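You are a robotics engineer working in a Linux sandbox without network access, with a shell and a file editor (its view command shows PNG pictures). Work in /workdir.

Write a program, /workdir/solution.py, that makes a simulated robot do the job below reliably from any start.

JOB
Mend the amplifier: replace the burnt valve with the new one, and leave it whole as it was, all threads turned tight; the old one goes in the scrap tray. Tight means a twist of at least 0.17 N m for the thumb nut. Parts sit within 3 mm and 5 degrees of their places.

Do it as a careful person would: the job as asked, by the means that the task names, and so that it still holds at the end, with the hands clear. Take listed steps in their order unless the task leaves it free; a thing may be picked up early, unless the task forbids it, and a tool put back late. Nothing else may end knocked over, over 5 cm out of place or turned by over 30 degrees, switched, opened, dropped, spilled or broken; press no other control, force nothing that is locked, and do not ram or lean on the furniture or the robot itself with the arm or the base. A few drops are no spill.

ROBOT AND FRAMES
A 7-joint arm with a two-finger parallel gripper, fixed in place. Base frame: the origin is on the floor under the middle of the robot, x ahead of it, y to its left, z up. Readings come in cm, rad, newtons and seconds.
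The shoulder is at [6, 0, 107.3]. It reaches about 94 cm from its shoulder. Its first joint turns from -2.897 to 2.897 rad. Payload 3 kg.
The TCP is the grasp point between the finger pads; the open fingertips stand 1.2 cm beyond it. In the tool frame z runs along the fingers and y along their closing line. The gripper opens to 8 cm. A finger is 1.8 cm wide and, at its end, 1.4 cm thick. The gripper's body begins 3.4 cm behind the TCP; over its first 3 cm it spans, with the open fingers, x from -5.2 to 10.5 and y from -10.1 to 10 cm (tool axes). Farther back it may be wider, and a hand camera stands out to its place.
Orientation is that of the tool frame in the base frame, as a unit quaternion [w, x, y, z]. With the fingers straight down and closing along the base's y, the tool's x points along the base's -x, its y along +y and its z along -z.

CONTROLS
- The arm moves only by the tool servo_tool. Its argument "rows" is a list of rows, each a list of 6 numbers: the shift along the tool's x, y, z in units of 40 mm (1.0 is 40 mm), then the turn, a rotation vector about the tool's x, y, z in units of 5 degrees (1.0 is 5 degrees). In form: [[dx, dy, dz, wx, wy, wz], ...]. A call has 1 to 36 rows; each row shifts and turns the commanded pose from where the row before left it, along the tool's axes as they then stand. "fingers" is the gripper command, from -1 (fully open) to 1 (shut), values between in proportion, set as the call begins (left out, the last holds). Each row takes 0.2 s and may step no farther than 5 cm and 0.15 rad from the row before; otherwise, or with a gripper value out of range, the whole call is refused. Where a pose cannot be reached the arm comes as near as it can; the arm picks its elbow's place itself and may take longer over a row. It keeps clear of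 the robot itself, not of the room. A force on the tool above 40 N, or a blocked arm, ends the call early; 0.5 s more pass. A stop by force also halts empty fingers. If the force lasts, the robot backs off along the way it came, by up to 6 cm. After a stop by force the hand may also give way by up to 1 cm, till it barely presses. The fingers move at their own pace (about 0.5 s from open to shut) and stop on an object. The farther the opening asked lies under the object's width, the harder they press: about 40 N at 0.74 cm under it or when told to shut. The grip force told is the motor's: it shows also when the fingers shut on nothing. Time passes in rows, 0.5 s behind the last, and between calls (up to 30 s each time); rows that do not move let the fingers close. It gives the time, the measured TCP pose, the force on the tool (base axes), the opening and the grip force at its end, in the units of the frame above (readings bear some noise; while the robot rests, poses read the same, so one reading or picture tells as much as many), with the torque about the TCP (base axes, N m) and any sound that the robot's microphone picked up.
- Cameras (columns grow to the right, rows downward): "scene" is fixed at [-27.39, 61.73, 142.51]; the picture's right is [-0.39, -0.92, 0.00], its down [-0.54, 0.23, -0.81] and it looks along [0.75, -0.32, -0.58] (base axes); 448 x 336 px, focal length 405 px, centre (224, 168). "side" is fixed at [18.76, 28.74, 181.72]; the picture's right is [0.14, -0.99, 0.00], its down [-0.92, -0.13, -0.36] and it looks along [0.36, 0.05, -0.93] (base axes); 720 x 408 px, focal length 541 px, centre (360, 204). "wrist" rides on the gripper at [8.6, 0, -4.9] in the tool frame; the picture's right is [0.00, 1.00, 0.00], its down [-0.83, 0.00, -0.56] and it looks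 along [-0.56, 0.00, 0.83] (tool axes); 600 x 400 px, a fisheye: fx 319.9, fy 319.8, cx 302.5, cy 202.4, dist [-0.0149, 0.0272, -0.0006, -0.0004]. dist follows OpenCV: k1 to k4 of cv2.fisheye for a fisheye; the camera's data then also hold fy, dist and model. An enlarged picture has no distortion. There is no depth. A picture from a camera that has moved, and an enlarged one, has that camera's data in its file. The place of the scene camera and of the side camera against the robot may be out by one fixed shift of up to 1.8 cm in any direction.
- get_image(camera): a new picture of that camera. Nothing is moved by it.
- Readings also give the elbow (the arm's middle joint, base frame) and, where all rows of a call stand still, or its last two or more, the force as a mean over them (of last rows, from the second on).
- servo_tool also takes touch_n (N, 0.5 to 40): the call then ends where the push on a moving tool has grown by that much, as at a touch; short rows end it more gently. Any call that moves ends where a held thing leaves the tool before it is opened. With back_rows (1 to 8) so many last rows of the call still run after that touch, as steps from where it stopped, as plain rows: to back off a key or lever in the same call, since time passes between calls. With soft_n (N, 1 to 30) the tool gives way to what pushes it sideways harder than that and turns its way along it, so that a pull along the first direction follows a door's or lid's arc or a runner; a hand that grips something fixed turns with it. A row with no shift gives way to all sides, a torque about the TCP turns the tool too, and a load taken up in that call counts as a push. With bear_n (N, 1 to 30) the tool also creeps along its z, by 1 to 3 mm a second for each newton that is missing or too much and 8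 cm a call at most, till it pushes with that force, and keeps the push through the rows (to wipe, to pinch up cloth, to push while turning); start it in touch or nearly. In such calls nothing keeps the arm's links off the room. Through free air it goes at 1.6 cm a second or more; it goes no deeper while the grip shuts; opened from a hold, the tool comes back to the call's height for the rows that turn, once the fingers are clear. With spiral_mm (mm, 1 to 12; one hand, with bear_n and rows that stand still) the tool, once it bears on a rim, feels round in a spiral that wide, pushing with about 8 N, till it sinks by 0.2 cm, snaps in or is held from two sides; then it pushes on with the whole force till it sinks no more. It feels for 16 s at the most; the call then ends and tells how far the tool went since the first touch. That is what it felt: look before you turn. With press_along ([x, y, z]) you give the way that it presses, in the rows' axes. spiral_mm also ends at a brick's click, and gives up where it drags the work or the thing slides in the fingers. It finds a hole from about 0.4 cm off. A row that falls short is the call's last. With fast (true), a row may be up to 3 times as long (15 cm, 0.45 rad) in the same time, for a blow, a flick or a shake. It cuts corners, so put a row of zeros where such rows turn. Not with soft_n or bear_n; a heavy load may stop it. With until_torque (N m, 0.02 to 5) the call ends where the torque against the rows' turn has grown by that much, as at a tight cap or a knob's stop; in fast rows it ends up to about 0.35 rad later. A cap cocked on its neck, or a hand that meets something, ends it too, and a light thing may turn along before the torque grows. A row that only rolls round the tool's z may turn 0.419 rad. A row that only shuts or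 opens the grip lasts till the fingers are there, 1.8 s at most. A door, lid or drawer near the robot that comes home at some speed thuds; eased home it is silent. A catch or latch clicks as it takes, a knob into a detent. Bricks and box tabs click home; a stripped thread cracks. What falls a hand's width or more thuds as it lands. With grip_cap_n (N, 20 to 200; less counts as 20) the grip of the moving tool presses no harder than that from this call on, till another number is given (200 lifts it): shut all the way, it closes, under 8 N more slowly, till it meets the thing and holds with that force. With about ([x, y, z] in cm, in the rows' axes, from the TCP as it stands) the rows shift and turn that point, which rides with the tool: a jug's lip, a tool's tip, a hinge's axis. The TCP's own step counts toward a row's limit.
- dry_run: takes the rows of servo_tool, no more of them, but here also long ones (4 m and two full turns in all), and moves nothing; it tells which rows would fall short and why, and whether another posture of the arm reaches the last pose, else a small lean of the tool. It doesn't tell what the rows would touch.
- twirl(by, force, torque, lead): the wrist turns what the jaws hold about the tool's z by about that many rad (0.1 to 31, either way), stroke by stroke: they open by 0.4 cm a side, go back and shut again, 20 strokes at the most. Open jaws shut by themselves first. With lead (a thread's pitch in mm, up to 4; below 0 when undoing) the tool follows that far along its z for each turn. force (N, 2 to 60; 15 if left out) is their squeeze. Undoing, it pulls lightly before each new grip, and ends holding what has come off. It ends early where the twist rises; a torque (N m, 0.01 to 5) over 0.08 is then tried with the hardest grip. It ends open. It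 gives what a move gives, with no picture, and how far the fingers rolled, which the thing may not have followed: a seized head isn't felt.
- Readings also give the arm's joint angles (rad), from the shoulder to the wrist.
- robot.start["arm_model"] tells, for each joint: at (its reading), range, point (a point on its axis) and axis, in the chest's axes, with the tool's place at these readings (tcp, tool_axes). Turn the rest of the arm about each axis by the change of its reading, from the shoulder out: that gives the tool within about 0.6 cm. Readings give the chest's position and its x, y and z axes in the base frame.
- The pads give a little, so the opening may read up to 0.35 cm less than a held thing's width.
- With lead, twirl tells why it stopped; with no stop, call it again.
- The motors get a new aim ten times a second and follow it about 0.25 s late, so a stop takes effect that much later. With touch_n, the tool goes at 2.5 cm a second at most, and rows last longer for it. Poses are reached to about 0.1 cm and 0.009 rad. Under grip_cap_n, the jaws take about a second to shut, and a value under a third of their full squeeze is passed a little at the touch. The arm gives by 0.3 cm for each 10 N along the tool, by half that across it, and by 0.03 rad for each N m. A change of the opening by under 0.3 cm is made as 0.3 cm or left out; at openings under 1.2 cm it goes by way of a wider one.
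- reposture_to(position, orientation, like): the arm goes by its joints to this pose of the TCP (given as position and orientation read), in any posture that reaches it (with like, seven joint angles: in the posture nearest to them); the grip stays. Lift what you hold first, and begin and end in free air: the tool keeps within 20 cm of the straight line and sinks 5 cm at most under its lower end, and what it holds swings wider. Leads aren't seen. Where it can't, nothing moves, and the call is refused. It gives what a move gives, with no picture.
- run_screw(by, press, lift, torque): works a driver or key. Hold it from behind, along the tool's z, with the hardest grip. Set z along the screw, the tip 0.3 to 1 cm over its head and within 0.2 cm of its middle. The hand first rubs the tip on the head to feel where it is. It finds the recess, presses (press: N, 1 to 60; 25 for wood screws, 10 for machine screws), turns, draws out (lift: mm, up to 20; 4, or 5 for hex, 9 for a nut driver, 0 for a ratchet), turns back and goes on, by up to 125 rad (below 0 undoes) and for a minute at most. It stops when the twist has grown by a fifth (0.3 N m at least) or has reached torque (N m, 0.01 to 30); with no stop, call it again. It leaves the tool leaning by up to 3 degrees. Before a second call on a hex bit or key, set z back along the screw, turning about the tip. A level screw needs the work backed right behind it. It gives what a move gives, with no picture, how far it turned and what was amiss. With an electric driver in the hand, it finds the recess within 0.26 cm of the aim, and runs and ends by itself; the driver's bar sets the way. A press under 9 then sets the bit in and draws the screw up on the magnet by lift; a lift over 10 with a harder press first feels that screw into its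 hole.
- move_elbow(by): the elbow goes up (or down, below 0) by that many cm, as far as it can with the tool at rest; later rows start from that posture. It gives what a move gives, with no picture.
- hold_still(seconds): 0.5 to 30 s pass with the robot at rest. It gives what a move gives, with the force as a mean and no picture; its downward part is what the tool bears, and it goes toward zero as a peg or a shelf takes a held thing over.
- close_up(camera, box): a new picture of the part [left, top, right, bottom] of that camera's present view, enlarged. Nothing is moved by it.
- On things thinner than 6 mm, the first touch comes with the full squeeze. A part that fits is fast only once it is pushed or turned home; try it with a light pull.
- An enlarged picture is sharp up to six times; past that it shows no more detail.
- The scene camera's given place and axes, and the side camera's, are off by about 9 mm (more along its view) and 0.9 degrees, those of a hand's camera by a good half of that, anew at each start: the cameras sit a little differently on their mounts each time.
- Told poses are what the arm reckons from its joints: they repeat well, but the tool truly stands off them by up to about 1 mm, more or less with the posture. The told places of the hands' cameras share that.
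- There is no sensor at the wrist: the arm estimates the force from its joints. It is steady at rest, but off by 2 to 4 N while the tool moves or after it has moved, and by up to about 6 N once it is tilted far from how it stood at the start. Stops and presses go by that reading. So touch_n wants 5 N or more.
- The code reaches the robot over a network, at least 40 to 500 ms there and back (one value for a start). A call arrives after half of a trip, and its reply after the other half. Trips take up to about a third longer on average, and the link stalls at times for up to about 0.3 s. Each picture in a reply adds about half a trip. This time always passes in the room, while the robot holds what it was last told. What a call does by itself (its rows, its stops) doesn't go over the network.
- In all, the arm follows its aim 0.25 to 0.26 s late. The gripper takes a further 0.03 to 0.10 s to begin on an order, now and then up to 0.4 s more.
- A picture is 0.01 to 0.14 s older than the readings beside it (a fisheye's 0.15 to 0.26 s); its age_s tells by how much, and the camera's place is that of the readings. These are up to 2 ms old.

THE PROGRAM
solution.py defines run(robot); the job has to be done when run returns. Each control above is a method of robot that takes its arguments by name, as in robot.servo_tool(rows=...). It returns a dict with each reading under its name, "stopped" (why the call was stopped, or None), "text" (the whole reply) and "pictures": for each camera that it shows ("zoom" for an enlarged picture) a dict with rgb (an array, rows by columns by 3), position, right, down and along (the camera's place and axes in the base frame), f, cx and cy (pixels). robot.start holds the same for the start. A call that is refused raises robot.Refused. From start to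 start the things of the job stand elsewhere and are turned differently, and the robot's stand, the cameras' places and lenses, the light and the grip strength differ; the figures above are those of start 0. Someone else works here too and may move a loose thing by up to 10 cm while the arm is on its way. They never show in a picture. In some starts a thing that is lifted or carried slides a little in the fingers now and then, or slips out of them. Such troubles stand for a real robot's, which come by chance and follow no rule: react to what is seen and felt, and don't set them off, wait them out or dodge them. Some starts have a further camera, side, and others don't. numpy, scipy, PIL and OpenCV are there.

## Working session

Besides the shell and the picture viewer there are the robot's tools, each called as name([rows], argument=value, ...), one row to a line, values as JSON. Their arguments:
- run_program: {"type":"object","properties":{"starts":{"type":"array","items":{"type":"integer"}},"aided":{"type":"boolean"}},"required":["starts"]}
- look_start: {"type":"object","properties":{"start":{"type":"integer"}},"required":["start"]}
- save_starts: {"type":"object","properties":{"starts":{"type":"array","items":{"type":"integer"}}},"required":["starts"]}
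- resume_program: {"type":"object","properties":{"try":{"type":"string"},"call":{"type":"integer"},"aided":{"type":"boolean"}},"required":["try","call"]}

Start 0 reads:
t: 0.0
position: [44.06, -5.67, 114.7]
orientation: [0.0, 0.0, 1.0, 0.0]
ft_force: [0.0, 0.0, 0.0]
moment: [0.0, 0.0, 0.0]
gripper_width: 8.0
grip_force: 0.0
joint angles: [-0.115, -0.548, -0.028, 2.412, -0.014, 1.279, -0.134]
elbow: [-3.37, 0.9, 138.6]
chest position: [0.02, 0.01, 107.33]
chest axes: [[1.0, -0.0002, 0.0], [0.0002, 1.0, 0.0], [0.0, 0.0, 1.0]]
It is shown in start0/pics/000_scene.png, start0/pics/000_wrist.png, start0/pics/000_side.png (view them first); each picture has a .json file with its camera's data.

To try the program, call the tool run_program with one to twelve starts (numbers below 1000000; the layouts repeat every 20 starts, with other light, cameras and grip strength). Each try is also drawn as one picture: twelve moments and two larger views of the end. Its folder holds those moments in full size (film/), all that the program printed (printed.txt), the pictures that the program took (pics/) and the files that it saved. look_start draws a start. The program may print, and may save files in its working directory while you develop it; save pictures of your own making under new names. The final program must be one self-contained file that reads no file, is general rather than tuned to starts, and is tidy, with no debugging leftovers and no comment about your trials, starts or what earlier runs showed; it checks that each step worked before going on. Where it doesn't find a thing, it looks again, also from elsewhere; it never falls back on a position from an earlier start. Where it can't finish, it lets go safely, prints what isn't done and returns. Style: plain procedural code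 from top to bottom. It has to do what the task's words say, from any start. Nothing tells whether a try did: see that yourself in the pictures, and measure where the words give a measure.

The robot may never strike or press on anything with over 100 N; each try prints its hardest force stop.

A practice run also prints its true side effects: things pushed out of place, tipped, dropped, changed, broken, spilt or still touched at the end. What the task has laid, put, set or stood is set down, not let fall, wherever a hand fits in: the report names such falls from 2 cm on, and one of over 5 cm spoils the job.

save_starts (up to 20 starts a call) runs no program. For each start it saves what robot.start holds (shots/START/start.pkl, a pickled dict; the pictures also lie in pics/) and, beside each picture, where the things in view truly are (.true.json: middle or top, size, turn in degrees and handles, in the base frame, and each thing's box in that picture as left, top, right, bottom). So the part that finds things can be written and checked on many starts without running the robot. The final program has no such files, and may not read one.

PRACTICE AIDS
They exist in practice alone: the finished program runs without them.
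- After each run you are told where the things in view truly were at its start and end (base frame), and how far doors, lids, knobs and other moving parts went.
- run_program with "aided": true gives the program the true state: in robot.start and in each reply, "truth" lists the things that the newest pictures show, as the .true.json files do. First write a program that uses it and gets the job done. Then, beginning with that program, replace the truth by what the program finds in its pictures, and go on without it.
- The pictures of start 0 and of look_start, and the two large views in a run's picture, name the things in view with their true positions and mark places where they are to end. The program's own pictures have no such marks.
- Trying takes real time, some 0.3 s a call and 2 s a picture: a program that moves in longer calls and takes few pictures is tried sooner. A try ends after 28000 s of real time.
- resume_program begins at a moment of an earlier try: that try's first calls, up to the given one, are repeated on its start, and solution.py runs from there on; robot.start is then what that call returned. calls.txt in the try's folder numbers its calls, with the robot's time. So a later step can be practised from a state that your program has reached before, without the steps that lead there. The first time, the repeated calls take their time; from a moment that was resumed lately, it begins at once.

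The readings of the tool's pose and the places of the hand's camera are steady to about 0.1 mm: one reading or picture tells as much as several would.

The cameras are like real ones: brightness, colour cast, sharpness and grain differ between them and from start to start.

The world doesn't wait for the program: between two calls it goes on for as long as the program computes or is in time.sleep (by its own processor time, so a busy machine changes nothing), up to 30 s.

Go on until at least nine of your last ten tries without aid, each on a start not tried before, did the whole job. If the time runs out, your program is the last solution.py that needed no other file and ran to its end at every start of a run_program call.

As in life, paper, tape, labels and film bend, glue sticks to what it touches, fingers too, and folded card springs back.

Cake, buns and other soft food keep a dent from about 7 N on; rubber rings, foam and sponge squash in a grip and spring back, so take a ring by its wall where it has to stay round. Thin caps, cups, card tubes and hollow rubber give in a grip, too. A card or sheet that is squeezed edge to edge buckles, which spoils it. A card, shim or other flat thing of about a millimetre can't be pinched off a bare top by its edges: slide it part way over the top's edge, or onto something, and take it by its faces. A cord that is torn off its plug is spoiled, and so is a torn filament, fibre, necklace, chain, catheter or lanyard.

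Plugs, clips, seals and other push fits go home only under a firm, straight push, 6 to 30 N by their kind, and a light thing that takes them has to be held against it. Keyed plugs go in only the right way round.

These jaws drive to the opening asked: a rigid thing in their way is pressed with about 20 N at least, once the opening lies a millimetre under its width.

```bash
cd /workdir; ls -laR . | head -50; cat start0/pics/*.json; nproc; free -g; python3 -c "import cv2, numpy, scipy; print(cv2.__version__, numpy.__version__, scipy.__version__)"; python3 --version; pip list 2>/dev/null
```

```text
.:
total 16
drwxr-xr-x  4 agent agent 4096 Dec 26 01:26 .
drwxr-xr-x 22 root  root  4096 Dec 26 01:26 ..
drwxr-xr-x  2 agent agent 4096 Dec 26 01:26 pics
drwxr-xr-x  3 agent agent 4096 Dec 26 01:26 start0

./pics:
total 8
drwxr-xr-x 2 agent agent 4096 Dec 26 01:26 .
drwxr-xr-x 4 agent agent 4096 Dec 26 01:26 ..

./start0:
total 12
drwxr-xr-x 3 agent agent 4096 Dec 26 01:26 .
drwxr-xr-x 4 agent agent 4096 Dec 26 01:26 ..
drwxr-xr-x 2 agent agent 4096 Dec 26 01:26 pics

./start0/pics:
total 1060
drwxr-xr-x 2 agent agent   4096 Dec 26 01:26 .
drwxr-xr-x 3 agent agent   4096 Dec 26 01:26 ..
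-rw-r--r-- 1 agent agent    198 Jan  1  1970 000_scene.json
-rw-r--r-- 1 agent agent 227643 Jan  1  1970 000_scene.png
-rw-r--r-- 1 agent agent    196 Jan  1  1970 000_side.json
-rw-r--r-- 1 agent agent 473600 Jan  1  1970 000_side.png
-rw-r--r-- 1 agent agent    270 Jan  1  1970 000_wrist.json
-rw-r--r-- 1 agent agent 359021 Jan  1  1970 000_wrist.png
{"position": [-27.39, 61.73, 142.51], "right": [-0.3935, -0.9193, 0.0], "down": [-0.5363, 0.2295, -0.8122], "along": [0.7467, -0.3196, -0.5833], "f": 404.9, "cx": 224.0, "cy": 168.0, "age_s": 0.076}{"position": [18.76, 28.74, 181.72], "right": [0.1397, -0.9902, 0.0], "down": [-0.9227, -0.1302, -0.3629], "along": [0.3594, 0.0507, -0.9318], "f": 541.2, "cx": 360.0, "cy": 204.0, "age_s": 0.098}{"position": [35.52, -5.71, 119.53], "right": [0.0006, 1.0, 0.0018], "down": [0.8271, -0.0016, 0.5622], "along": [0.5622, 0.0011, -0.8271], "f": 319.9, "cx": 302.5, "cy": 202.4, "fy": 319.8, "dist": [-0.0149, 0.0272, -0.0006, -0.0004], "model": "fisheye", "age_s": 0.23}2
               total        used        free      shared  buff/cache   available
Mem:               3           0           3           0           0           3
Swap:              0           0           0
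4.12.0 2.3.5 1.16.1
Python 3.13.15
```

View /workdir/start0/pics/000_scene.png

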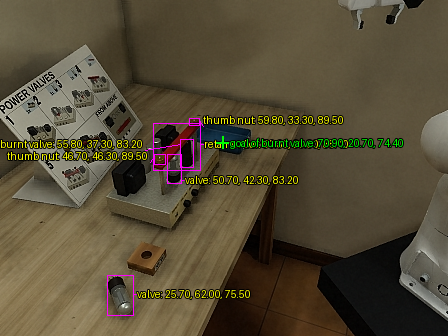

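View /workdir/start0/pics/000_wrist.png

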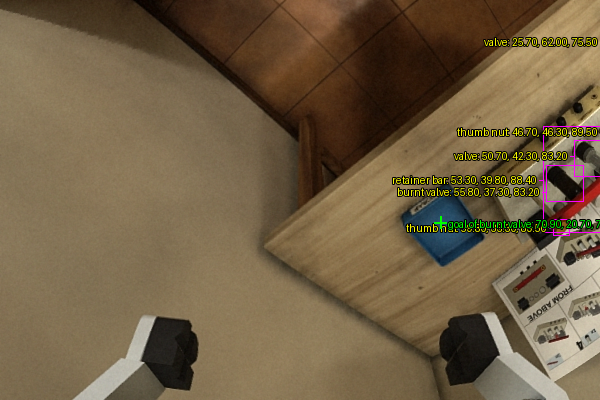

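View /workdir/start0/pics/000_side.png

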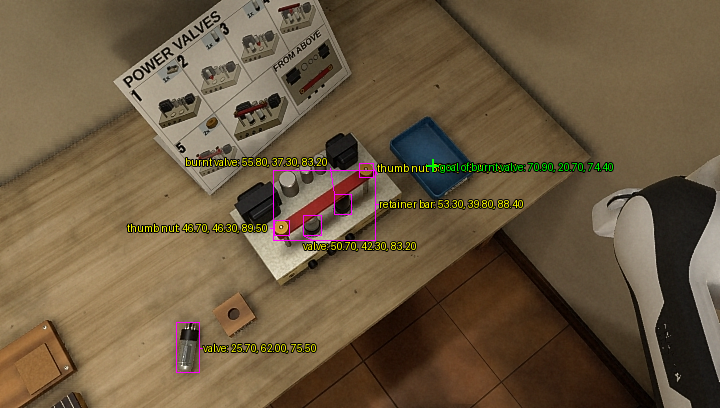

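save_starts(starts=[0,1,2,3,4,5,6,7,8,9,10,11,12,13,14,15,16,17,18,19])

```text
shots/0: start.pkl, pics/000_scene.true.json, pics/000_wrist.true.json, pics/000_side.true.json
shots/1: start.pkl, pics/000_scene.true.json, pics/000_wrist.true.json, pics/000_side.true.json
shots/2: start.pkl, pics/000_scene.true.json, pics/000_wrist.true.json, pics/000_side.true.json
shots/3: start.pkl, pics/000_scene.true.json, pics/000_wrist.true.json, pics/000_side.true.json
shots/4: start.pkl, pics/000_scene.true.json, pics/000_wrist.true.json, pics/000_side.true.json
shots/5: start.pkl, pics/000_scene.true.json, pics/000_wrist.true.json, pics/000_side.true.json
shots/6: start.pkl, pics/000_scene.true.json, pics/000_wrist.true.json, pics/000_side.true.json
shots/7: start.pkl, pics/000_scene.true.json, pics/000_wrist.true.json, pics/000_side.true.json
shots/8: start.pkl, pics/000_scene.true.json, pics/000_wrist.true.json, pics/000_side.true.json
shots/9: start.pkl, pics/000_scene.true.json, pics/000_wrist.true.json, pics/000_side.true.json
shots/10: start.pkl, pics/000_scene.true.json, pics/000_wrist.true.json, pics/000_side.true.json
shots/11: start.pkl, pics/000_scene.true.json, pics/000_wrist.true.json, pics/000_side.true.json
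shots/12: start.pkl, pics/000_scene.true.json, pics/000_wrist.true.json, pics/000_side.true.json
shots/13: start.pkl, pics/000_scene.true.json, pics/000_wrist.true.json, pics/000_side.true.json
shots/14: start.pkl, pics/000_scene.true.json, pics/000_wrist.true.json, pics/000_side.true.json
shots/15: start.pkl, pics/000_scene.true.json, pics/000_wrist.true.json, pics/000_side.true.json
shots/16: start.pkl, pics/000_scene.true.json, pics/000_wrist.true.json, pics/000_side.true.json
shots/17: start.pkl, pics/000_scene.true.json, pics/000_wrist.true.json, pics/000_side.true.json
shots/18: start.pkl, pics/000_scene.true.json, pics/000_wrist.true.json, pics/000_side.true.json
shots/19: start.pkl, pics/000_scene.true.json, pics/000_wrist.true.json, pics/000_side.true.json
```

look_start(start=1)

```text
t: 0.0
position: [20.03, -34.37, 112.29]
orientation: [0.0, 0.0, 1.0, 0.0]
ft_force: [0.0, 0.0, 0.0]
moment: [0.0, 0.0, 0.0]
gripper_width: 7.99
grip_force: 0.0
joint angles: [-1.164, -0.586, -0.017, 2.501, -0.01, 1.227, -1.175]
elbow: [1.7, 9.71, 138.22]
chest position: [-0.01, -0.0, 107.3]
chest axes: [[1.0, 0.0, 0.0], [0.0, 1.0, 0.0], [0.0, 0.0, 1.0]]
pictures: runs/002_start1/pics/000_scene.png, runs/002_start1/pics/000_wrist.png, runs/002_start1/pics/000_side.png
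```

```bash
cd /workdir; ls shots/0 shots/0/pics; cat shots/0/pics/000_side.true.json; echo; cat shots/0/pics/000_scene.true.json; python3 -c "
import pickle
d=pickle.load(open('shots/0/start.pkl','rb'))
for k,v in d.items():
    if k!='pictures': print(k,repr(v))
for k,v in d['pictures'].items():
    print(k,{a:(b if a!='rgb' else b.shape) for a,b in v.items()})
"
```

```text
shots/0:
pics
start.pkl

shots/0/pics:
000_scene.json
000_scene.png
000_scene.true.json
000_side.json
000_side.png
000_side.true.json
000_wrist.json
000_wrist.png
000_wrist.true.json
{"time_s": 0.0, "things": [{"name": "retainer bar", "centre": [53.3, 39.8, 88.4], "size": [21.2, 2.4, 1.0], "yaw": -45.0, "tilt": 0, "foot_top_z": [87.9, 88.9], "box": [273, 170, 375, 240]}, {"name": "valve", "centre": [50.7, 42.3, 83.2], "size": [3.2, 3.2, 9.1], "yaw": -45.0, "tilt": 0, "foot_top_z": [78.6, 87.7], "box": [303, 215, 321, 235]}, {"name": "valve", "centre": [25.7, 62.0, 75.5], "size": [3.2, 3.2, 9.1], "yaw": 104.0, "tilt": 92, "foot_top_z": [73.5, 77.6], "box": [176, 322, 199, 372]}, {"name": "thumb nut", "centre": [46.7, 46.3, 89.5], "size": [2.5, 2.5, 1.3], "yaw": -45.0, "tilt": 0, "foot_top_z": [88.9, 90.2], "box": [274, 220, 289, 235]}, {"name": "thumb nut", "centre": [59.8, 33.3, 89.5], "size": [2.5, 2.5, 1.3], "yaw": -45.0, "tilt": 0, "foot_top_z": [88.9, 90.2], "box": [359, 163, 373, 177]}, {"name": "burnt valve", "centre": [55.8, 37.3, 83.2], "size": [3.2, 3.2, 9.1], "yaw": -45.0, "tilt": 0, "foot_top_z": [78.6, 87.7], "box": [334, 194, 351, 214]}, {"name": "scrap tray", "top": [70.9, 20.7, 74.4], "size": [10.4, 15.4], "yaw": -45.0}]}
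{"time_s": 0.0, "things": [{"name": "retainer bar", "centre": [53.3, 39.8, 88.4], "size": [21.2, 2.4, 1.0], "yaw": -45.0, "tilt": 0, "foot_top_z": [87.9, 88.9], "box": [153, 123, 200, 170]}, {"name": "valve", "centre": [50.7, 42.3, 83.2], "size": [3.2, 3.2, 9.1], "yaw": -45.0, "tilt": 0, "foot_top_z": [78.6, 87.7], "box": [167, 154, 181, 183]}, {"name": "valve", "centre": [25.7, 62.0, 75.5], "size": [3.2, 3.2, 9.1], "yaw": 104.0, "tilt": 92, "foot_top_z": [73.5, 77.6], "box": [107, 275, 133, 315]}, {"name": "thumb nut", "centre": [46.7, 46.3, 89.5], "size": [2.5, 2.5, 1.3], "yaw": -45.0, "tilt": 0, "foot_top_z": [88.9, 90.2], "box": [154, 154, 165, 164]}, {"name": "thumb nut", "centre": [59.8, 33.3, 89.5], "size": [2.5, 2.5, 1.3], "yaw": -45.0, "tilt": 0, "foot_top_z": [88.9, 90.2], "box": [189, 118, 199, 125]}, {"name": "burnt valve", "centre": [55.8, 37.3, 83.2], "size": [3.2, 3.2, 9.1], "yaw": -45.0, "tilt": 0, "foot_top_z": [78.6, 87.7], "box": [180, 139, 193, 167]}, {"name": "scrap tray", "top": [70.9, 20.7, 74.4], "size": [10.4, 15.4], "yaw": -45.0}]}stopped None
text 't: 0.0\nposition: [44.06, -5.67, 114.7]\norientation: [0.0, 0.0, 1.0, 0.0]\nft_force: [0.0, 0.0, 0.0]\nmoment: [0.0, 0.0, 0.0]\ngripper_width: 8.0\ngrip_force: 0.0\njoint angles: [-0.115, -0.548, -0.028, 2.412, -0.014, 1.279, -0.134]\nelbow: [-3.37, 0.9, 138.6]\nchest position: [0.02, 0.01, 107.33]\nchest axes: [[1.0, -0.0002, 0.0], [0.0002, 1.0, 0.0], [0.0, 0.0, 1.0]]'
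t 0.0
position [44.06, -5.67, 114.7]
orientation [0.0, 0.0, 1.0, 0.0]
ft_force [0.0, 0.0, 0.0]
moment [0.0, 0.0, 0.0]
gripper_width 8.0
grip_force 0.0
joint angles [-0.115, -0.548, -0.028, 2.412, -0.014, 1.279, -0.134]
elbow [-3.37, 0.9, 138.6]
chest position [0.02, 0.01, 107.33]
chest axes [[1.0, -0.0002, 0.0], [0.0002, 1.0, 0.0], [0.0, 0.0, 1.0]]
arm_model {'at': [-0.11519, -0.54856, -0.02705, 2.41152, -0.01431, 1.27915, -0.13387], 'range': [[-2.86234, 2.86234], [-1.72788, 1.72788], [-2.86234, 2.86234], [0.10472, 3.03687], [-2.86234, 2.86234], [-0.57596, 3.12414], [-3.64774, 2.07694]], 'point': [[6.0, 0.0, 0.0], [6.0, 0.0, 0.0], [-10.37, 1.89, 26.96], [-3.4, 0.86, 31.26], [35.38, -4.49, 28.1], [35.38, -4.49, 28.1], [44.09, -5.66, 17.39]], 'axis': [[0.0, 0.0, 1.0], [0.115, 0.9934, 0.0], [-0.518, 0.06, 0.8533], [0.1379, 0.9903, 0.0141], [0.949, -0.1281, -0.2881], [0.1339, 0.991, 0.0005], [-0.0006, 0.0006, -1.0]], 'slides': [False, False, False, False, False, False, False], 'tcp': [44.08, -5.66, 7.39], 'tool_axes': [[-1.0, 0.0004, 0.0006], [0.0004, 1.0, 0.0006], [-0.0006, 0.0006, -1.0]]}
scene {'position': array([-27.39,  61.73, 142.51]), 'right': array([-0.3935, -0.9193,  0.    ]), 'down': array([-0.5363,  0.2295, -0.8122]), 'along': array([ 0.7467, -0.3196, -0.5833]), 'f': 404.9, 'cx': 224.0, 'cy': 168.0, 'age_s': 0.076, 'rgb': (336, 448, 3)}
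wrist {'position': array([ 35.52,  -5.71, 119.53]), 'right': array([6.0e-04, 1.0e+00, 1.8e-03]), 'down': array([ 0.8271, -0.0016,  0.5622]), 'along': array([ 0.5622,  0.0011, -0.8271]), 'f': 319.9, 'cx': 302.5, 'cy': 202.4, 'fy': 319.8, 'dist': array([-0.0149,  0.0272, -0.0006, -0.0004]), 'model': 'fisheye', 'age_s': 0.23, 'rgb': (400, 600, 3)}
side {'position': array([ 18.76,  28.74, 181.72]), 'right': array([ 0.1397, -0.9902,  0.    ]), 'down': array([-0.9227, -0.1302, -0.3629]), 'along': array([ 0.3594,  0.0507, -0.9318]), 'f': 541.2, 'cx': 360.0, 'cy': 204.0, 'age_s': 0.098, 'rgb': (408, 720, 3)}
```

```bash
cd /workdir; mkdir -p tmp; python3 -c "
import pickle,cv2,numpy as np
for name,cols,sel in (('scene',4,range(20)),('side',2,range(0,8)),('side',2,range(8,16)),('wrist',3,range(12))):
    ims=[]
    for s in sel:
        d=pickle.load(open(f'shots/{s}/start.pkl','rb'))
        im=d['pictures'][name]['rgb'][:,:,::-1].copy()
        cv2.putText(im,str(s),(5,20),0,0.7,(0,255,255),2)
        ims.append(im)
    print(set(i.shape for i in ims))
    H=max(i.shape[0] for i in ims);W=max(i.shape[1] for i in ims)
    ims=[np.pad(i,((0,H-i.shape[0]),(0,W-i.shape[1]),(0,0))) for i in ims]
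    rows=[np.hstack(ims[i:i+cols]) for i in range(0,len(ims),cols)]
    cv2.imwrite(f'tmp/all_{name}_{sel[0]}.png',np.vstack(rows))
"
```

```text
{(336, 448, 3)}
{(408, 720, 3)}
{(408, 720, 3)}
{(400, 600, 3)}
```

View /workdir/tmp/all_scene_0.png

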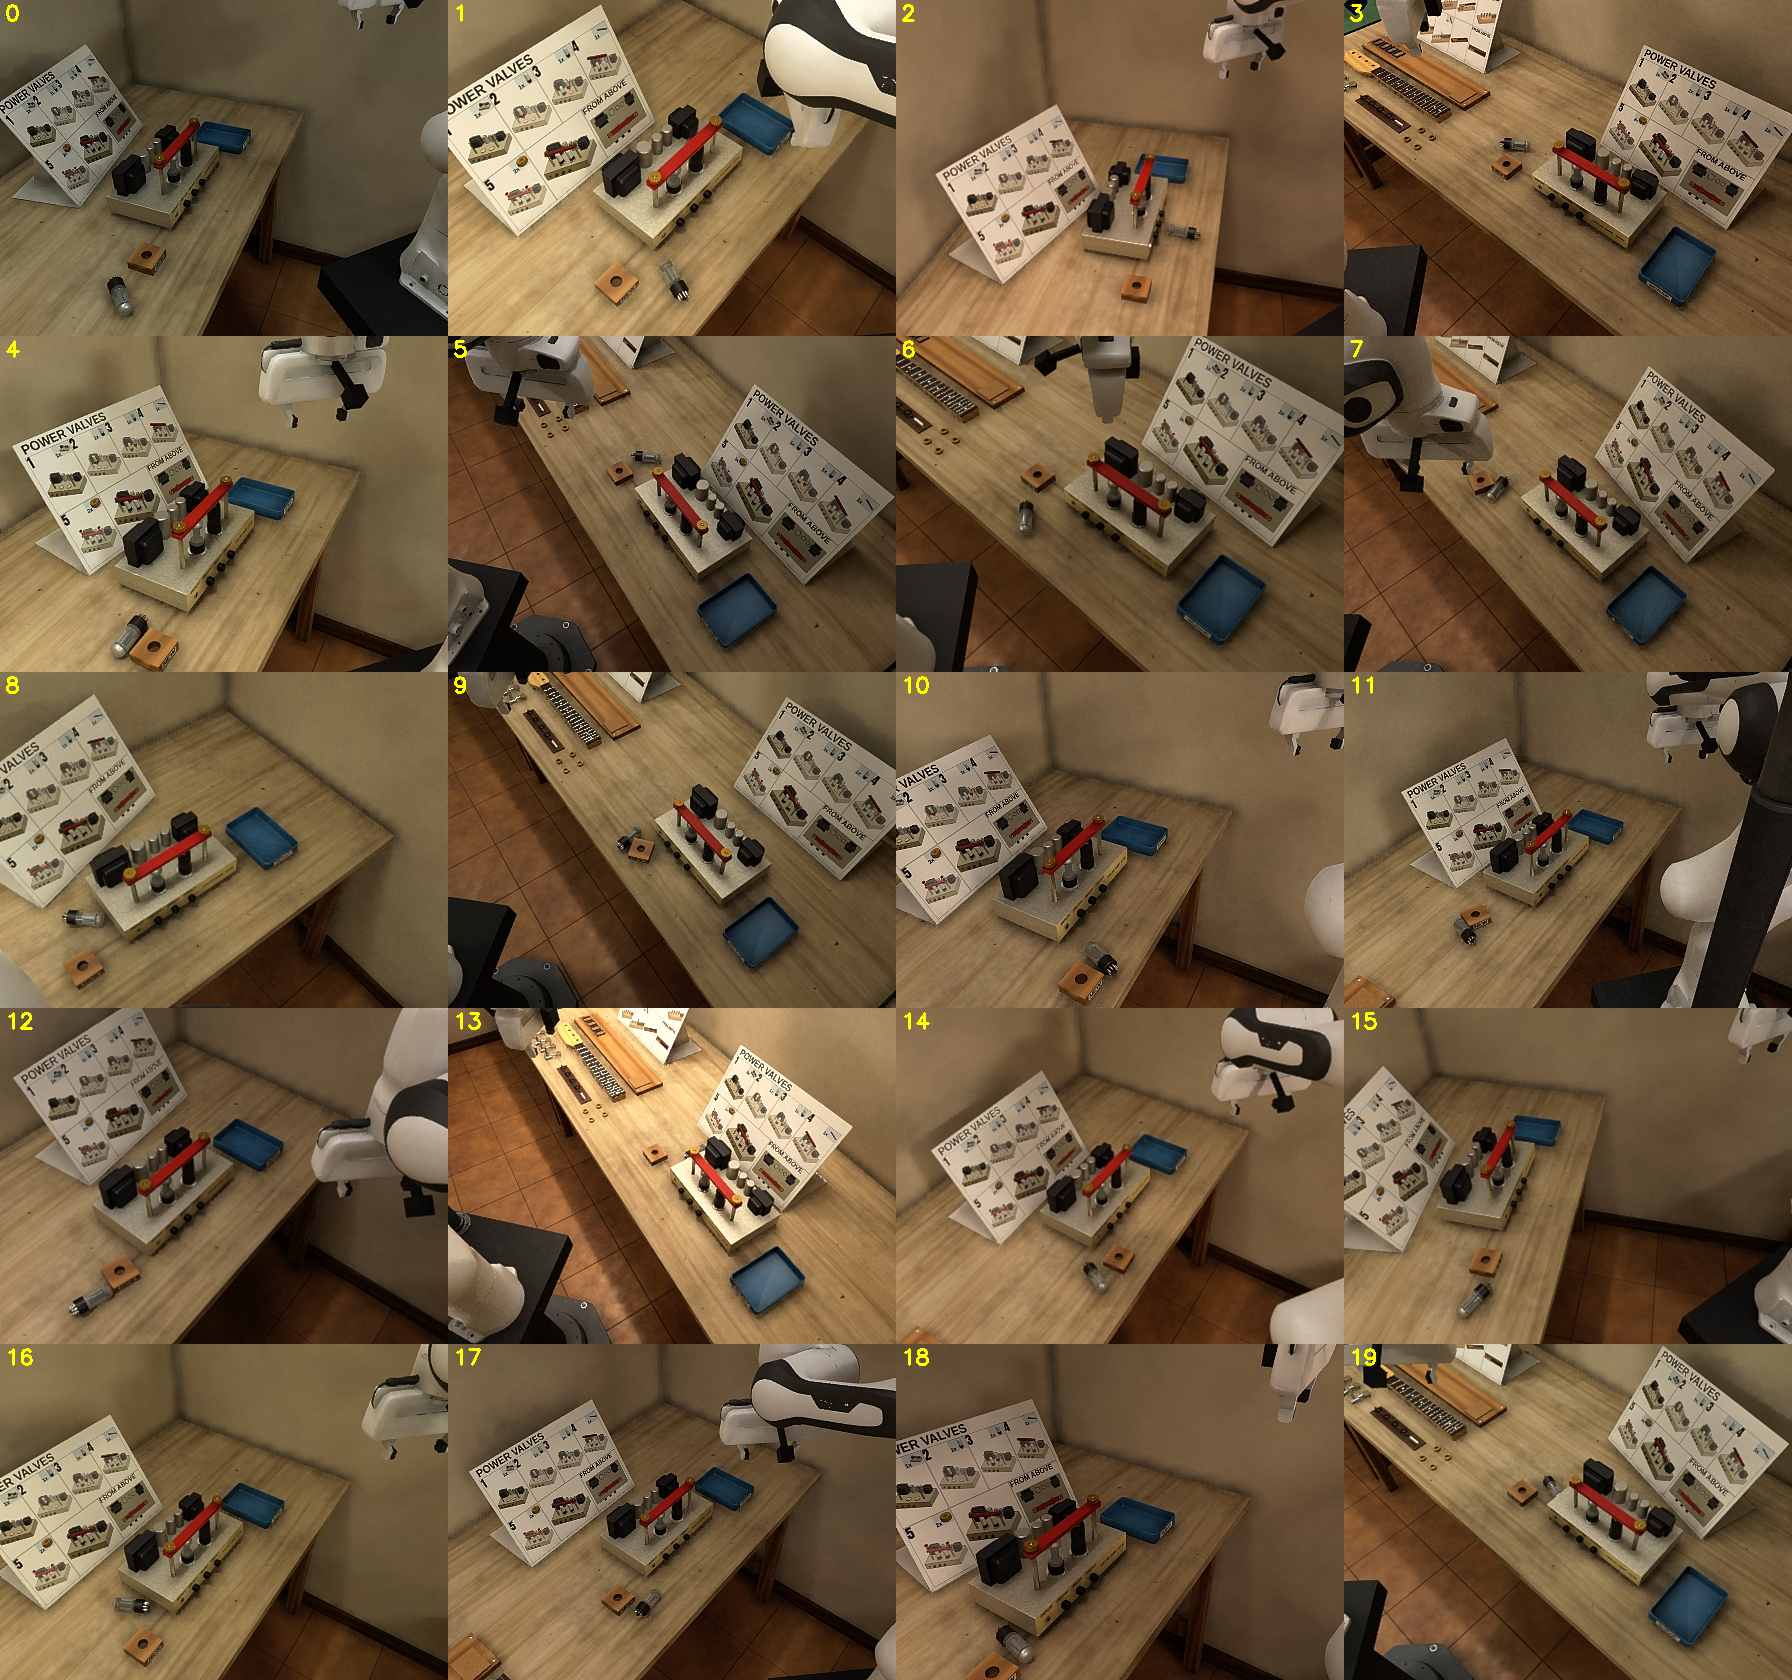

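View /workdir/tmp/all_side_0.png

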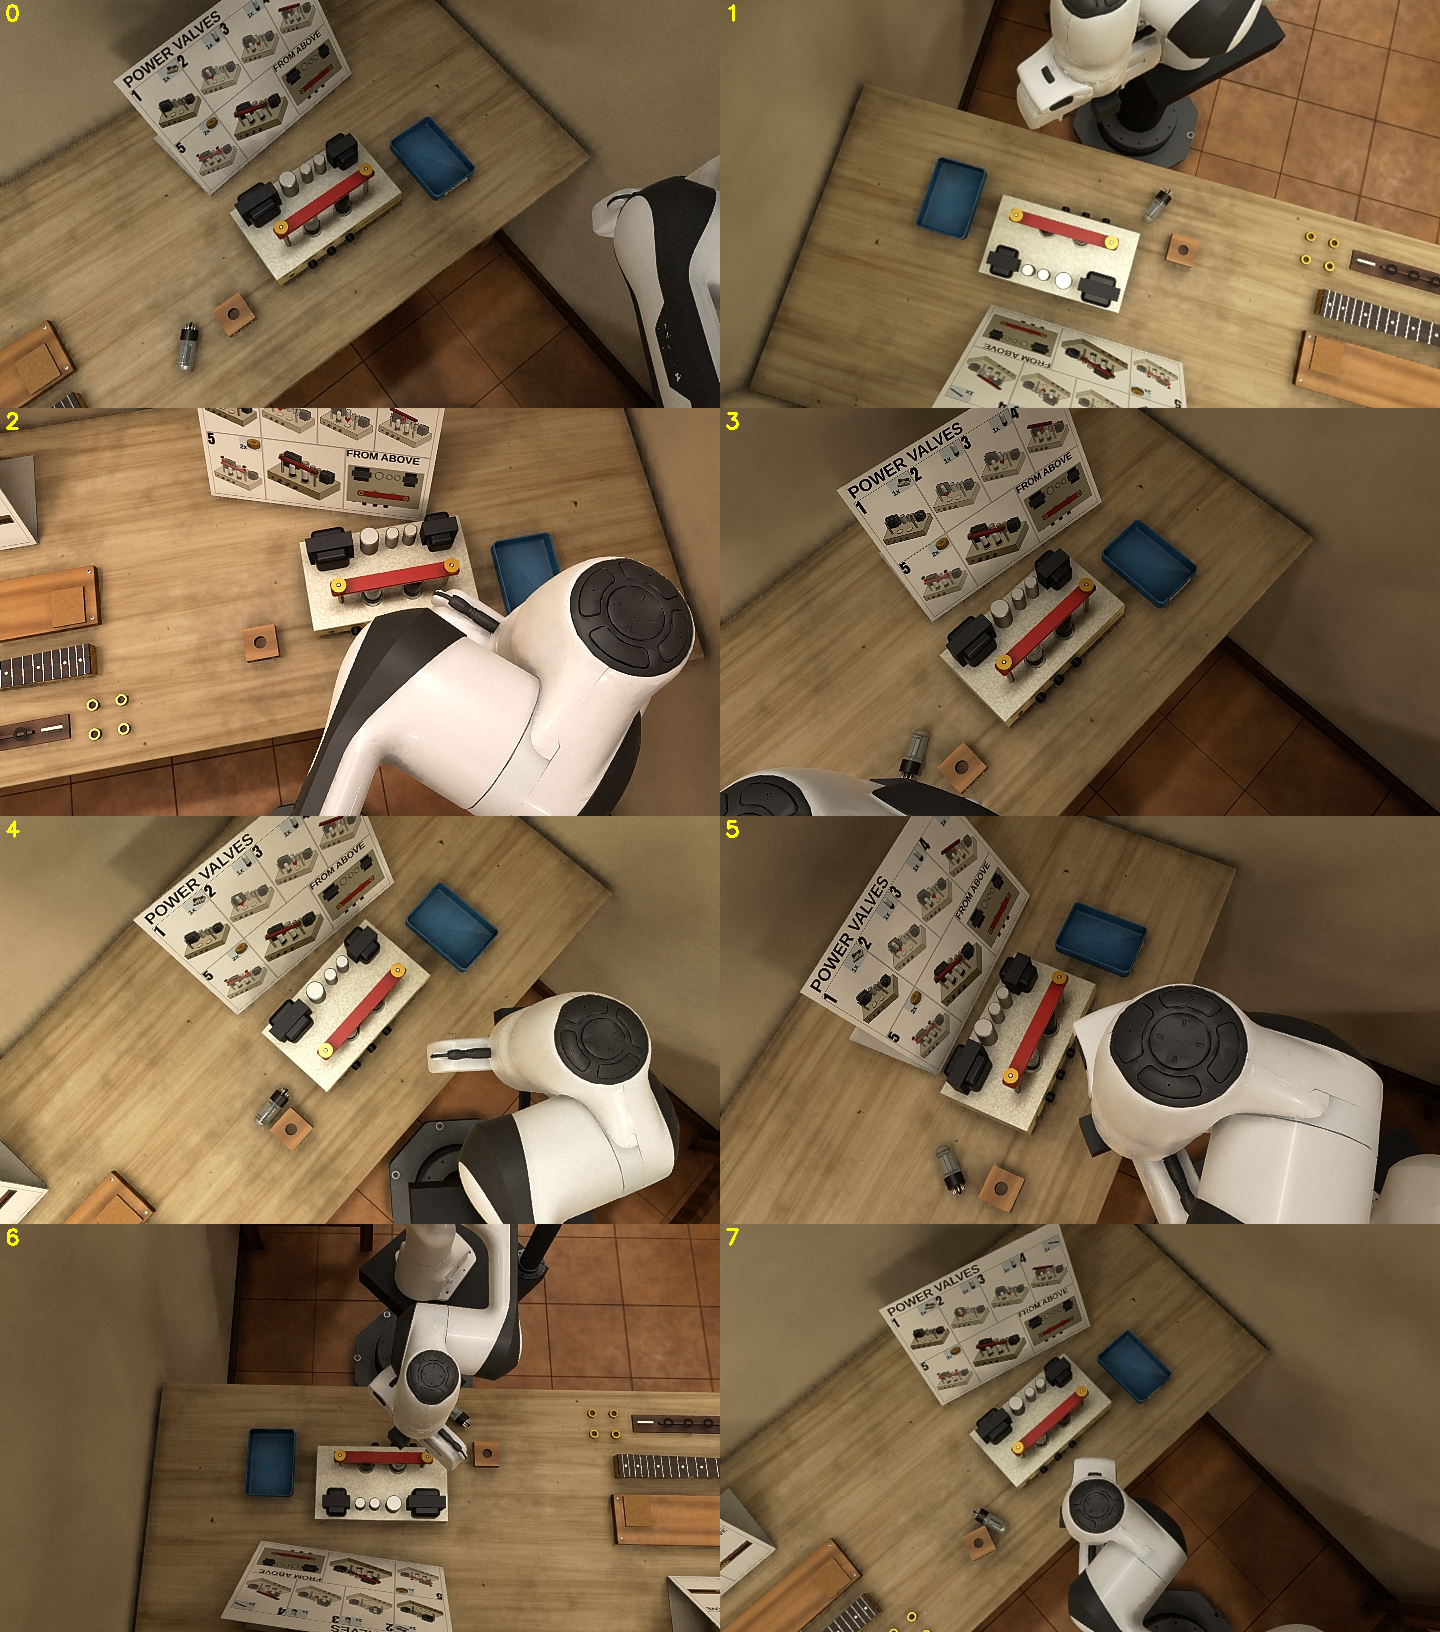

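```bash
cd /workdir; python3 -c "
import pickle,json,numpy as np
for s in range(20):
    d=pickle.load(open(f'shots/{s}/start.pkl','rb'))
    T={}
    for c in ('side','scene','wrist'):
        for t in json.load(open(f'shots/{s}/pics/000_{c}.true.json'))['things']:
            T[(t['name'],tuple(t.get('centre',t.get('top'))))]=t
    print('==',s,d['position'],d['chest position'],list(d['pictures']))
    for k,t in sorted(T.items()):
        print('   ',k[0],k[1],t['size'],t['yaw'],t.get('tilt'))
"
```

```text
== 0 [44.06, -5.67, 114.7] [0.02, 0.01, 107.33] ['scene', 'wrist', 'side']
    burnt valve (55.8, 37.3, 83.2) [3.2, 3.2, 9.1] -45.0 0
    retainer bar (53.3, 39.8, 88.4) [21.2, 2.4, 1.0] -45.0 0
    scrap tray (70.9, 20.7, 74.4) [10.4, 15.4] -45.0 None
    thumb nut (46.7, 46.3, 89.5) [2.5, 2.5, 1.3] -45.0 0
    thumb nut (59.8, 33.3, 89.5) [2.5, 2.5, 1.3] -45.0 0
    valve (25.7, 62.0, 75.5) [3.2, 3.2, 9.1] 104.0 92
    valve (50.7, 42.3, 83.2) [3.2, 3.2, 9.1] -45.0 0
== 1 [20.03, -34.37, 112.29] [-0.01, -0.0, 107.3] ['scene', 'wrist', 'side']
    burnt valve (30.2, -48.7, 83.2) [3.2, 3.2, 9.1] -135.0 0
    retainer bar (32.7, -46.2, 88.4) [21.2, 2.4, 1.0] -135.0 0
    scrap tray (13.6, -63.9, 74.4) [10.4, 15.4] -135.0 None
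    thumb nut (26.2, -52.7, 89.5) [2.5, 2.5, 1.3] -135.0 0
    thumb nut (39.2, -39.7, 89.5) [2.5, 2.5, 1.3] -135.0 0
    valve (35.3, -43.6, 83.2) [3.2, 3.2, 9.1] -135.0 0
    valve (36.6, -25.4, 75.5) [3.2, 3.2, 9.1] -147.0 92
    valve amplifier (35.1, -48.5, 82.1) [30.0, 18.4, 16.3] -135.0 0
== 2 [53.43, 3.19, 118.19] [-0.01, 0.02, 107.31] ['scene', 'wrist', 'side']
    burnt valve (66.4, 19.6, 83.2) [3.2, 3.2, 9.1] -45.0 0
    retainer bar (63.9, 22.1, 88.4) [21.2, 2.4, 1.0] -45.0 0
    scrap tray (81.5, 3.0, 74.4) [10.4, 15.4] -45.0 None
    thumb nut (57.3, 28.6, 89.5) [2.5, 2.5, 1.3] -45.0 0
    thumb nut (70.4, 15.6, 89.5) [2.5, 2.5, 1.3] -45.0 0
    valve (53.3, 15.8, 75.5) [3.2, 3.2, 9.1] -43.0 92
    valve (61.3, 24.7, 83.2) [3.2, 3.2, 9.1] -45.0 0
== 3 [24.41, 40.44, 116.31] [-0.01, 0.01, 107.31] ['scene', 'wrist', 'side']
    burnt valve (59.3, 26.7, 83.2) [3.2, 3.2, 9.1] -45.0 0
    retainer bar (56.8, 29.2, 88.4) [21.2, 2.4, 1.0] -45.0 0
    scrap tray (74.5, 10.1, 74.4) [10.4, 15.4] -45.0 None
    thumb nut (50.3, 35.7, 89.5) [2.5, 2.5, 1.3] -45.0 0
    thumb nut (63.3, 22.7, 89.5) [2.5, 2.5, 1.3] -45.0 0
    valve (38.5, 52.5, 75.5) [3.2, 3.2, 9.1] -93.0 92
    valve (54.2, 31.7, 83.2) [3.2, 3.2, 9.1] -45.0 0
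    valve holder (36.3, 44.1, 75.1) [6.0, 6.0, 2.2] -45.0 0
== 4 [40.19, 11.71, 109.33] [0.01, -0.0, 107.28] ['scene', 'wrist', 'side']
    burnt valve (52.3, 26.7, 83.2) [3.2, 3.2, 9.1] -45.0 0
    retainer bar (49.7, 29.2, 88.4) [21.2, 2.4, 1.0] -45.0 0
    scrap tray (67.4, 10.1, 74.4) [10.4, 15.4] -45.0 None
    scrap tray (67.4, 10.1, 75.5) [11.0, 16.0, 3.0] -45.0 0
    thumb nut (43.2, 35.7, 89.5) [2.5, 2.5, 1.3] -45.0 0
    thumb nut (56.2, 22.7, 89.5) [2.5, 2.5, 1.3] -45.0 0
    valve (33.6, 47.6, 75.5) [3.2, 3.2, 9.1] 55.0 92
    valve (47.2, 31.7, 83.2) [3.2, 3.2, 9.1] -45.0 0
    valve amplifier (52.0, 31.5, 82.1) [30.0, 18.4, 16.3] -45.0 0
== 5 [32.15, -25.64, 117.02] [0.0, 0.0, 107.28] ['scene', 'wrist', 'side']
    burnt valve (33.7, -52.3, 83.2) [3.2, 3.2, 9.1] -135.0 0
    retainer bar (36.3, -49.7, 88.4) [21.2, 2.4, 1.0] -135.0 0
    scrap tray (17.2, -67.4, 74.4) [10.4, 15.4] -135.0 None
    thumb nut (29.8, -56.2, 89.5) [2.5, 2.5, 1.3] -135.0 0
    thumb nut (42.8, -43.2, 89.5) [2.5, 2.5, 1.3] -135.0 0
    valve (38.8, -47.2, 83.2) [3.2, 3.2, 9.1] -135.0 0
    valve (58.4, -35.4, 75.5) [3.2, 3.2, 9.1] -165.0 92
== 6 [45.92, 31.71, 108.61] [-0.0, -0.0, 107.3] ['scene', 'wrist', 'side']
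    amplifier leaflet (75.9, 44.4, 87.3) [42.0, 19.3, 26.5] -52.0 0
    burnt valve (52.3, 26.7, 83.2) [3.2, 3.2, 9.1] -45.0 0
    retainer bar (49.7, 29.2, 88.4) [21.2, 2.4, 1.0] -45.0 0
    scrap tray (67.4, 10.1, 74.4) [10.4, 15.4] -45.0 None
    thumb nut (43.2, 35.7, 89.5) [2.5, 2.5, 1.3] -45.0 0
    thumb nut (56.2, 22.7, 89.5) [2.5, 2.5, 1.3] -45.0 0
    valve (27.2, 32.0, 75.5) [3.2, 3.2, 9.1] -171.0 92
    valve (47.2, 31.7, 83.2) [3.2, 3.2, 9.1] -45.0 0
    valve amplifier (52.0, 31.5, 82.1) [30.0, 18.4, 16.3] -45.0 0
    valve holder (29.2, 44.1, 75.1) [6.0, 6.0, 2.2] -45.0 0
== 7 [30.57, -37.72, 109.26] [0.01, 0.01, 107.31] ['scene', 'wrist', 'side']
    burnt valve (37.3, -62.9, 83.2) [3.2, 3.2, 9.1] -135.0 0
    retainer bar (39.8, -60.3, 88.4) [21.2, 2.4, 1.0] -135.0 0
    scrap tray (20.7, -78.0, 74.4) [10.4, 15.4] -135.0 None
    thumb nut (33.3, -66.8, 89.5) [2.5, 2.5, 1.3] -135.0 0
    thumb nut (46.3, -53.8, 89.5) [2.5, 2.5, 1.3] -135.0 0
    valve (42.4, -57.8, 83.2) [3.2, 3.2, 9.1] -135.0 0
    valve (53.4, -39.2, 75.5) [3.2, 3.2, 9.1] 72.0 93
    valve amplifier (42.1, -62.6, 82.1) [30.0, 18.4, 16.3] -135.0 0
    valve holder (55.4, -34.0, 75.1) [6.0, 6.0, 2.2] -150.0 0
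== 8 [31.54, 46.27, 109.41] [-0.01, 0.0, 107.3] ['scene', 'wrist', 'side']
    bone nut (13.6, 54.7, 75.1) [0.5, 3.8, 1.1] 45.0 0
    burnt valve (69.9, 16.1, 83.2) [3.2, 3.2, 9.1] -45.0 0
    knurled bushing (17.0, 48.1, 74.4) [2.1, 2.1, 0.9] -45.0 0
    knurled bushing (20.6, 44.4, 74.4) [2.1, 2.1, 0.9] -45.0 0
    knurled bushing (20.6, 51.8, 74.4) [2.1, 2.1, 0.9] -45.0 0
    knurled bushing (24.3, 48.1, 74.4) [2.1, 2.1, 0.9] -45.0 0
    retainer bar (67.4, 18.6, 88.4) [21.2, 2.4, 1.0] -45.0 0
    scrap tray (85.1, -0.5, 74.4) [10.4, 15.4] -45.0 None
    thumb nut (60.9, 25.1, 89.5) [2.5, 2.5, 1.3] -45.0 0
    thumb nut (73.9, 12.1, 89.5) [2.5, 2.5, 1.3] -45.0 0
    valve (57.8, 36.9, 75.5) [3.2, 3.2, 9.1] -169.0 92
    valve (64.8, 21.1, 83.2) [3.2, 3.2, 9.1] -45.0 0
    valve holder (46.9, 33.4, 75.1) [6.0, 6.0, 2.2] -45.0 0
== 9 [23.24, 50.91, 118.34] [-0.01, -0.01, 107.29] ['scene', 'wrist', 'side']
    burnt valve (66.4, 40.8, 83.2) [3.2, 3.2, 9.1] -45.0 0
    retainer bar (63.9, 43.3, 88.4) [21.2, 2.4, 1.0] -45.0 0
    scrap tray (81.5, 24.2, 74.4) [10.4, 15.4] -45.0 None
    thumb nut (57.4, 49.8, 89.5) [2.5, 2.5, 1.3] -45.0 0
    thumb nut (70.4, 36.8, 89.5) [2.5, 2.5, 1.3] -45.0 0
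    valve (43.5, 46.1, 75.5) [3.2, 3.2, 9.1] -20.0 92
    valve (61.3, 45.9, 83.2) [3.2, 3.2, 9.1] -45.0 0
== 10 [43.91, -14.57, 109.77] [0.0, -0.01, 107.29] ['scene', 'wrist', 'side']
    burnt valve (59.3, 26.7, 83.2) [3.2, 3.2, 9.1] -45.0 0
    retainer bar (56.8, 29.2, 88.4) [21.2, 2.4, 1.0] -45.0 0
    scrap tray (74.5, 10.1, 74.4) [10.4, 15.4] -45.0 None
    thumb nut (50.3, 35.7, 89.5) [2.5, 2.5, 1.3] -45.0 0
    thumb nut (63.3, 22.7, 89.5) [2.5, 2.5, 1.3] -45.0 0
    valve (36.2, 29.5, 75.5) [3.2, 3.2, 9.1] -60.0 93
    valve (54.2, 31.7, 83.2) [3.2, 3.2, 9.1] -45.0 0
== 11 [46.57, -9.47, 112.82] [-0.01, -0.0, 107.29] ['scene', 'wrist', 'side']
    burnt valve (59.3, 19.6, 83.2) [3.2, 3.2, 9.1] -45.0 0
    retainer bar (56.8, 22.1, 88.4) [21.2, 2.4, 1.0] -45.0 0
    scrap tray (74.5, 3.0, 74.4) [10.4, 15.4] -45.0 None
    thumb nut (50.3, 28.6, 89.5) [2.5, 2.5, 1.3] -45.0 0
    thumb nut (63.3, 15.6, 89.5) [2.5, 2.5, 1.3] -45.0 0
    valve (38.0, 48.0, 75.5) [3.2, 3.2, 9.1] -58.0 92
    valve (54.2, 24.7, 83.2) [3.2, 3.2, 9.1] -45.0 0
== 12 [34.68, 15.08, 110.98] [-0.01, -0.0, 107.29] ['scene', 'wrist', 'side']
    burnt valve (66.4, 40.8, 83.2) [3.2, 3.2, 9.1] -45.0 0
    retainer bar (63.9, 43.3, 88.4) [21.2, 2.4, 1.0] -45.0 0
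    scrap tray (81.5, 24.3, 74.4) [10.4, 15.4] -45.0 None
    thumb nut (57.3, 49.9, 89.5) [2.5, 2.5, 1.3] -45.0 0
    thumb nut (70.4, 36.8, 89.5) [2.5, 2.5, 1.3] -45.0 0
    valve (40.8, 62.2, 75.5) [3.2, 3.2, 9.1] 21.0 92
    valve (61.3, 45.9, 83.2) [3.2, 3.2, 9.1] -45.0 0
== 13 [8.68, 49.44, 116.17] [-0.01, -0.0, 107.3] ['scene', 'wrist', 'side']
    burnt valve (55.8, 37.3, 83.2) [3.2, 3.2, 9.1] -45.0 0
    knurled bushing (6.5, 65.6, 74.4) [2.1, 2.1, 0.9] -45.0 0
    retainer bar (53.2, 39.8, 88.4) [21.2, 2.4, 1.0] -45.0 0
    scrap tray (70.9, 20.7, 74.4) [10.4, 15.4] -45.0 None
    thumb nut (46.7, 46.3, 89.5) [2.5, 2.5, 1.3] -45.0 0
    thumb nut (59.8, 33.3, 89.5) [2.5, 2.5, 1.3] -45.0 0
    valve (45.5, 58.2, 75.5) [3.2, 3.2, 9.1] -33.0 93
    valve (50.7, 42.4, 83.2) [3.2, 3.2, 9.1] -45.0 0
== 14 [51.55, -3.33, 115.02] [0.0, -0.01, 107.29] ['scene', 'wrist', 'side']
    burnt valve (69.9, 23.1, 83.2) [3.2, 3.2, 9.1] -45.0 0
    retainer bar (67.4, 25.7, 88.4) [21.2, 2.4, 1.0] -45.0 0
    scrap tray (85.1, 6.6, 74.4) [10.4, 15.4] -45.0 None
    thumb nut (60.9, 32.2, 89.5) [2.5, 2.5, 1.3] -45.0 0
    thumb nut (73.9, 19.1, 89.5) [2.5, 2.5, 1.3] -45.0 0
    valve (44.8, 34.1, 75.5) [3.2, 3.2, 9.1] 118.0 93
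    valve (64.8, 28.2, 83.2) [3.2, 3.2, 9.1] -45.0 0
== 15 [39.98, -12.73, 114.78] [-0.0, -0.01, 107.3] ['scene', 'wrist', 'side']
    burnt valve (73.5, 33.7, 83.2) [3.2, 3.2, 9.1] -45.0 0
    retainer bar (70.9, 36.3, 88.4) [21.2, 2.4, 1.0] -45.0 0
    scrap tray (88.6, 17.2, 74.4) [10.4, 15.4] -45.0 None
    thumb nut (64.4, 42.8, 89.5) [2.5, 2.5, 1.3] -45.0 0
    thumb nut (77.4, 29.8, 89.5) [2.5, 2.5, 1.3] -45.0 0
    valve (42.9, 57.0, 75.5) [3.2, 3.2, 9.1] 29.0 92
    valve (68.4, 38.8, 83.2) [3.2, 3.2, 9.1] -45.0 0
== 16 [38.05, 8.55, 118.23] [-0.01, 0.0, 107.3] ['scene', 'wrist', 'side']
    burnt valve (59.3, 40.8, 83.2) [3.2, 3.2, 9.1] -45.0 0
    retainer bar (56.8, 43.3, 88.4) [21.2, 2.4, 1.0] -45.0 0
    scrap tray (74.5, 24.3, 74.4) [10.4, 15.4] -45.0 None
    thumb nut (50.3, 49.9, 89.5) [2.5, 2.5, 1.3] -45.0 0
    thumb nut (63.3, 36.8, 89.5) [2.5, 2.5, 1.3] -45.0 0
    valve (47.0, 60.3, 75.5) [3.2, 3.2, 9.1] -12.0 92
    valve (54.2, 45.9, 83.2) [3.2, 3.2, 9.1] -45.0 0
== 17 [44.76, 20.65, 115.8] [-0.02, -0.02, 107.31] ['scene', 'wrist', 'side']
    burnt valve (62.9, 37.3, 83.2) [3.2, 3.2, 9.1] -45.0 0
    retainer bar (60.3, 39.8, 88.4) [21.2, 2.4, 1.0] -45.0 0
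    scrap tray (78.0, 20.7, 74.4) [10.4, 15.4] -45.0 None
    thumb nut (53.8, 46.3, 89.5) [2.5, 2.5, 1.3] -45.0 0
    thumb nut (66.8, 33.3, 89.5) [2.5, 2.5, 1.3] -45.0 0
    valve (37.9, 47.2, 75.5) [3.2, 3.2, 9.1] -120.0 92
    valve (57.8, 42.3, 83.2) [3.2, 3.2, 9.1] -45.0 0
== 18 [26.91, -26.27, 115.32] [-0.0, -0.0, 107.31] ['scene', 'wrist', 'side']
    burnt valve (60.8, -18.1, 83.2) [3.2, 3.2, 9.1] -90.0 0
    retainer bar (60.8, -14.5, 88.4) [21.2, 2.4, 1.0] -90.0 0
    scrap tray (59.8, -40.5, 74.4) [10.4, 15.4] -90.0 None
    thumb nut (60.8, -23.7, 89.5) [2.5, 2.5, 1.3] -90.0 0
    thumb nut (60.8, -5.3, 89.5) [2.5, 2.5, 1.3] -90.0 0
    valve (58.6, 4.0, 75.5) [3.2, 3.2, 9.1] 89.0 92
    valve (60.8, -10.9, 83.2) [3.2, 3.2, 9.1] -90.0 0
== 19 [33.13, -30.67, 118.08] [-0.01, 0.0, 107.28] ['scene', 'wrist', 'side']
    burnt valve (23.1, -69.9, 83.2) [3.2, 3.2, 9.1] -135.0 0
    retainer bar (25.7, -67.4, 88.4) [21.2, 2.4, 1.0] -135.0 0
    scrap tray (6.6, -85.1, 74.4) [10.4, 15.4] -135.0 None
    thumb nut (19.2, -73.9, 89.5) [2.5, 2.5, 1.3] -135.0 0
    thumb nut (32.2, -60.9, 89.5) [2.5, 2.5, 1.3] -135.0 0
    valve (28.2, -64.8, 83.2) [3.2, 3.2, 9.1] -135.0 0
    valve (41.7, -55.2, 75.5) [3.2, 3.2, 9.1] 123.0 92
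```

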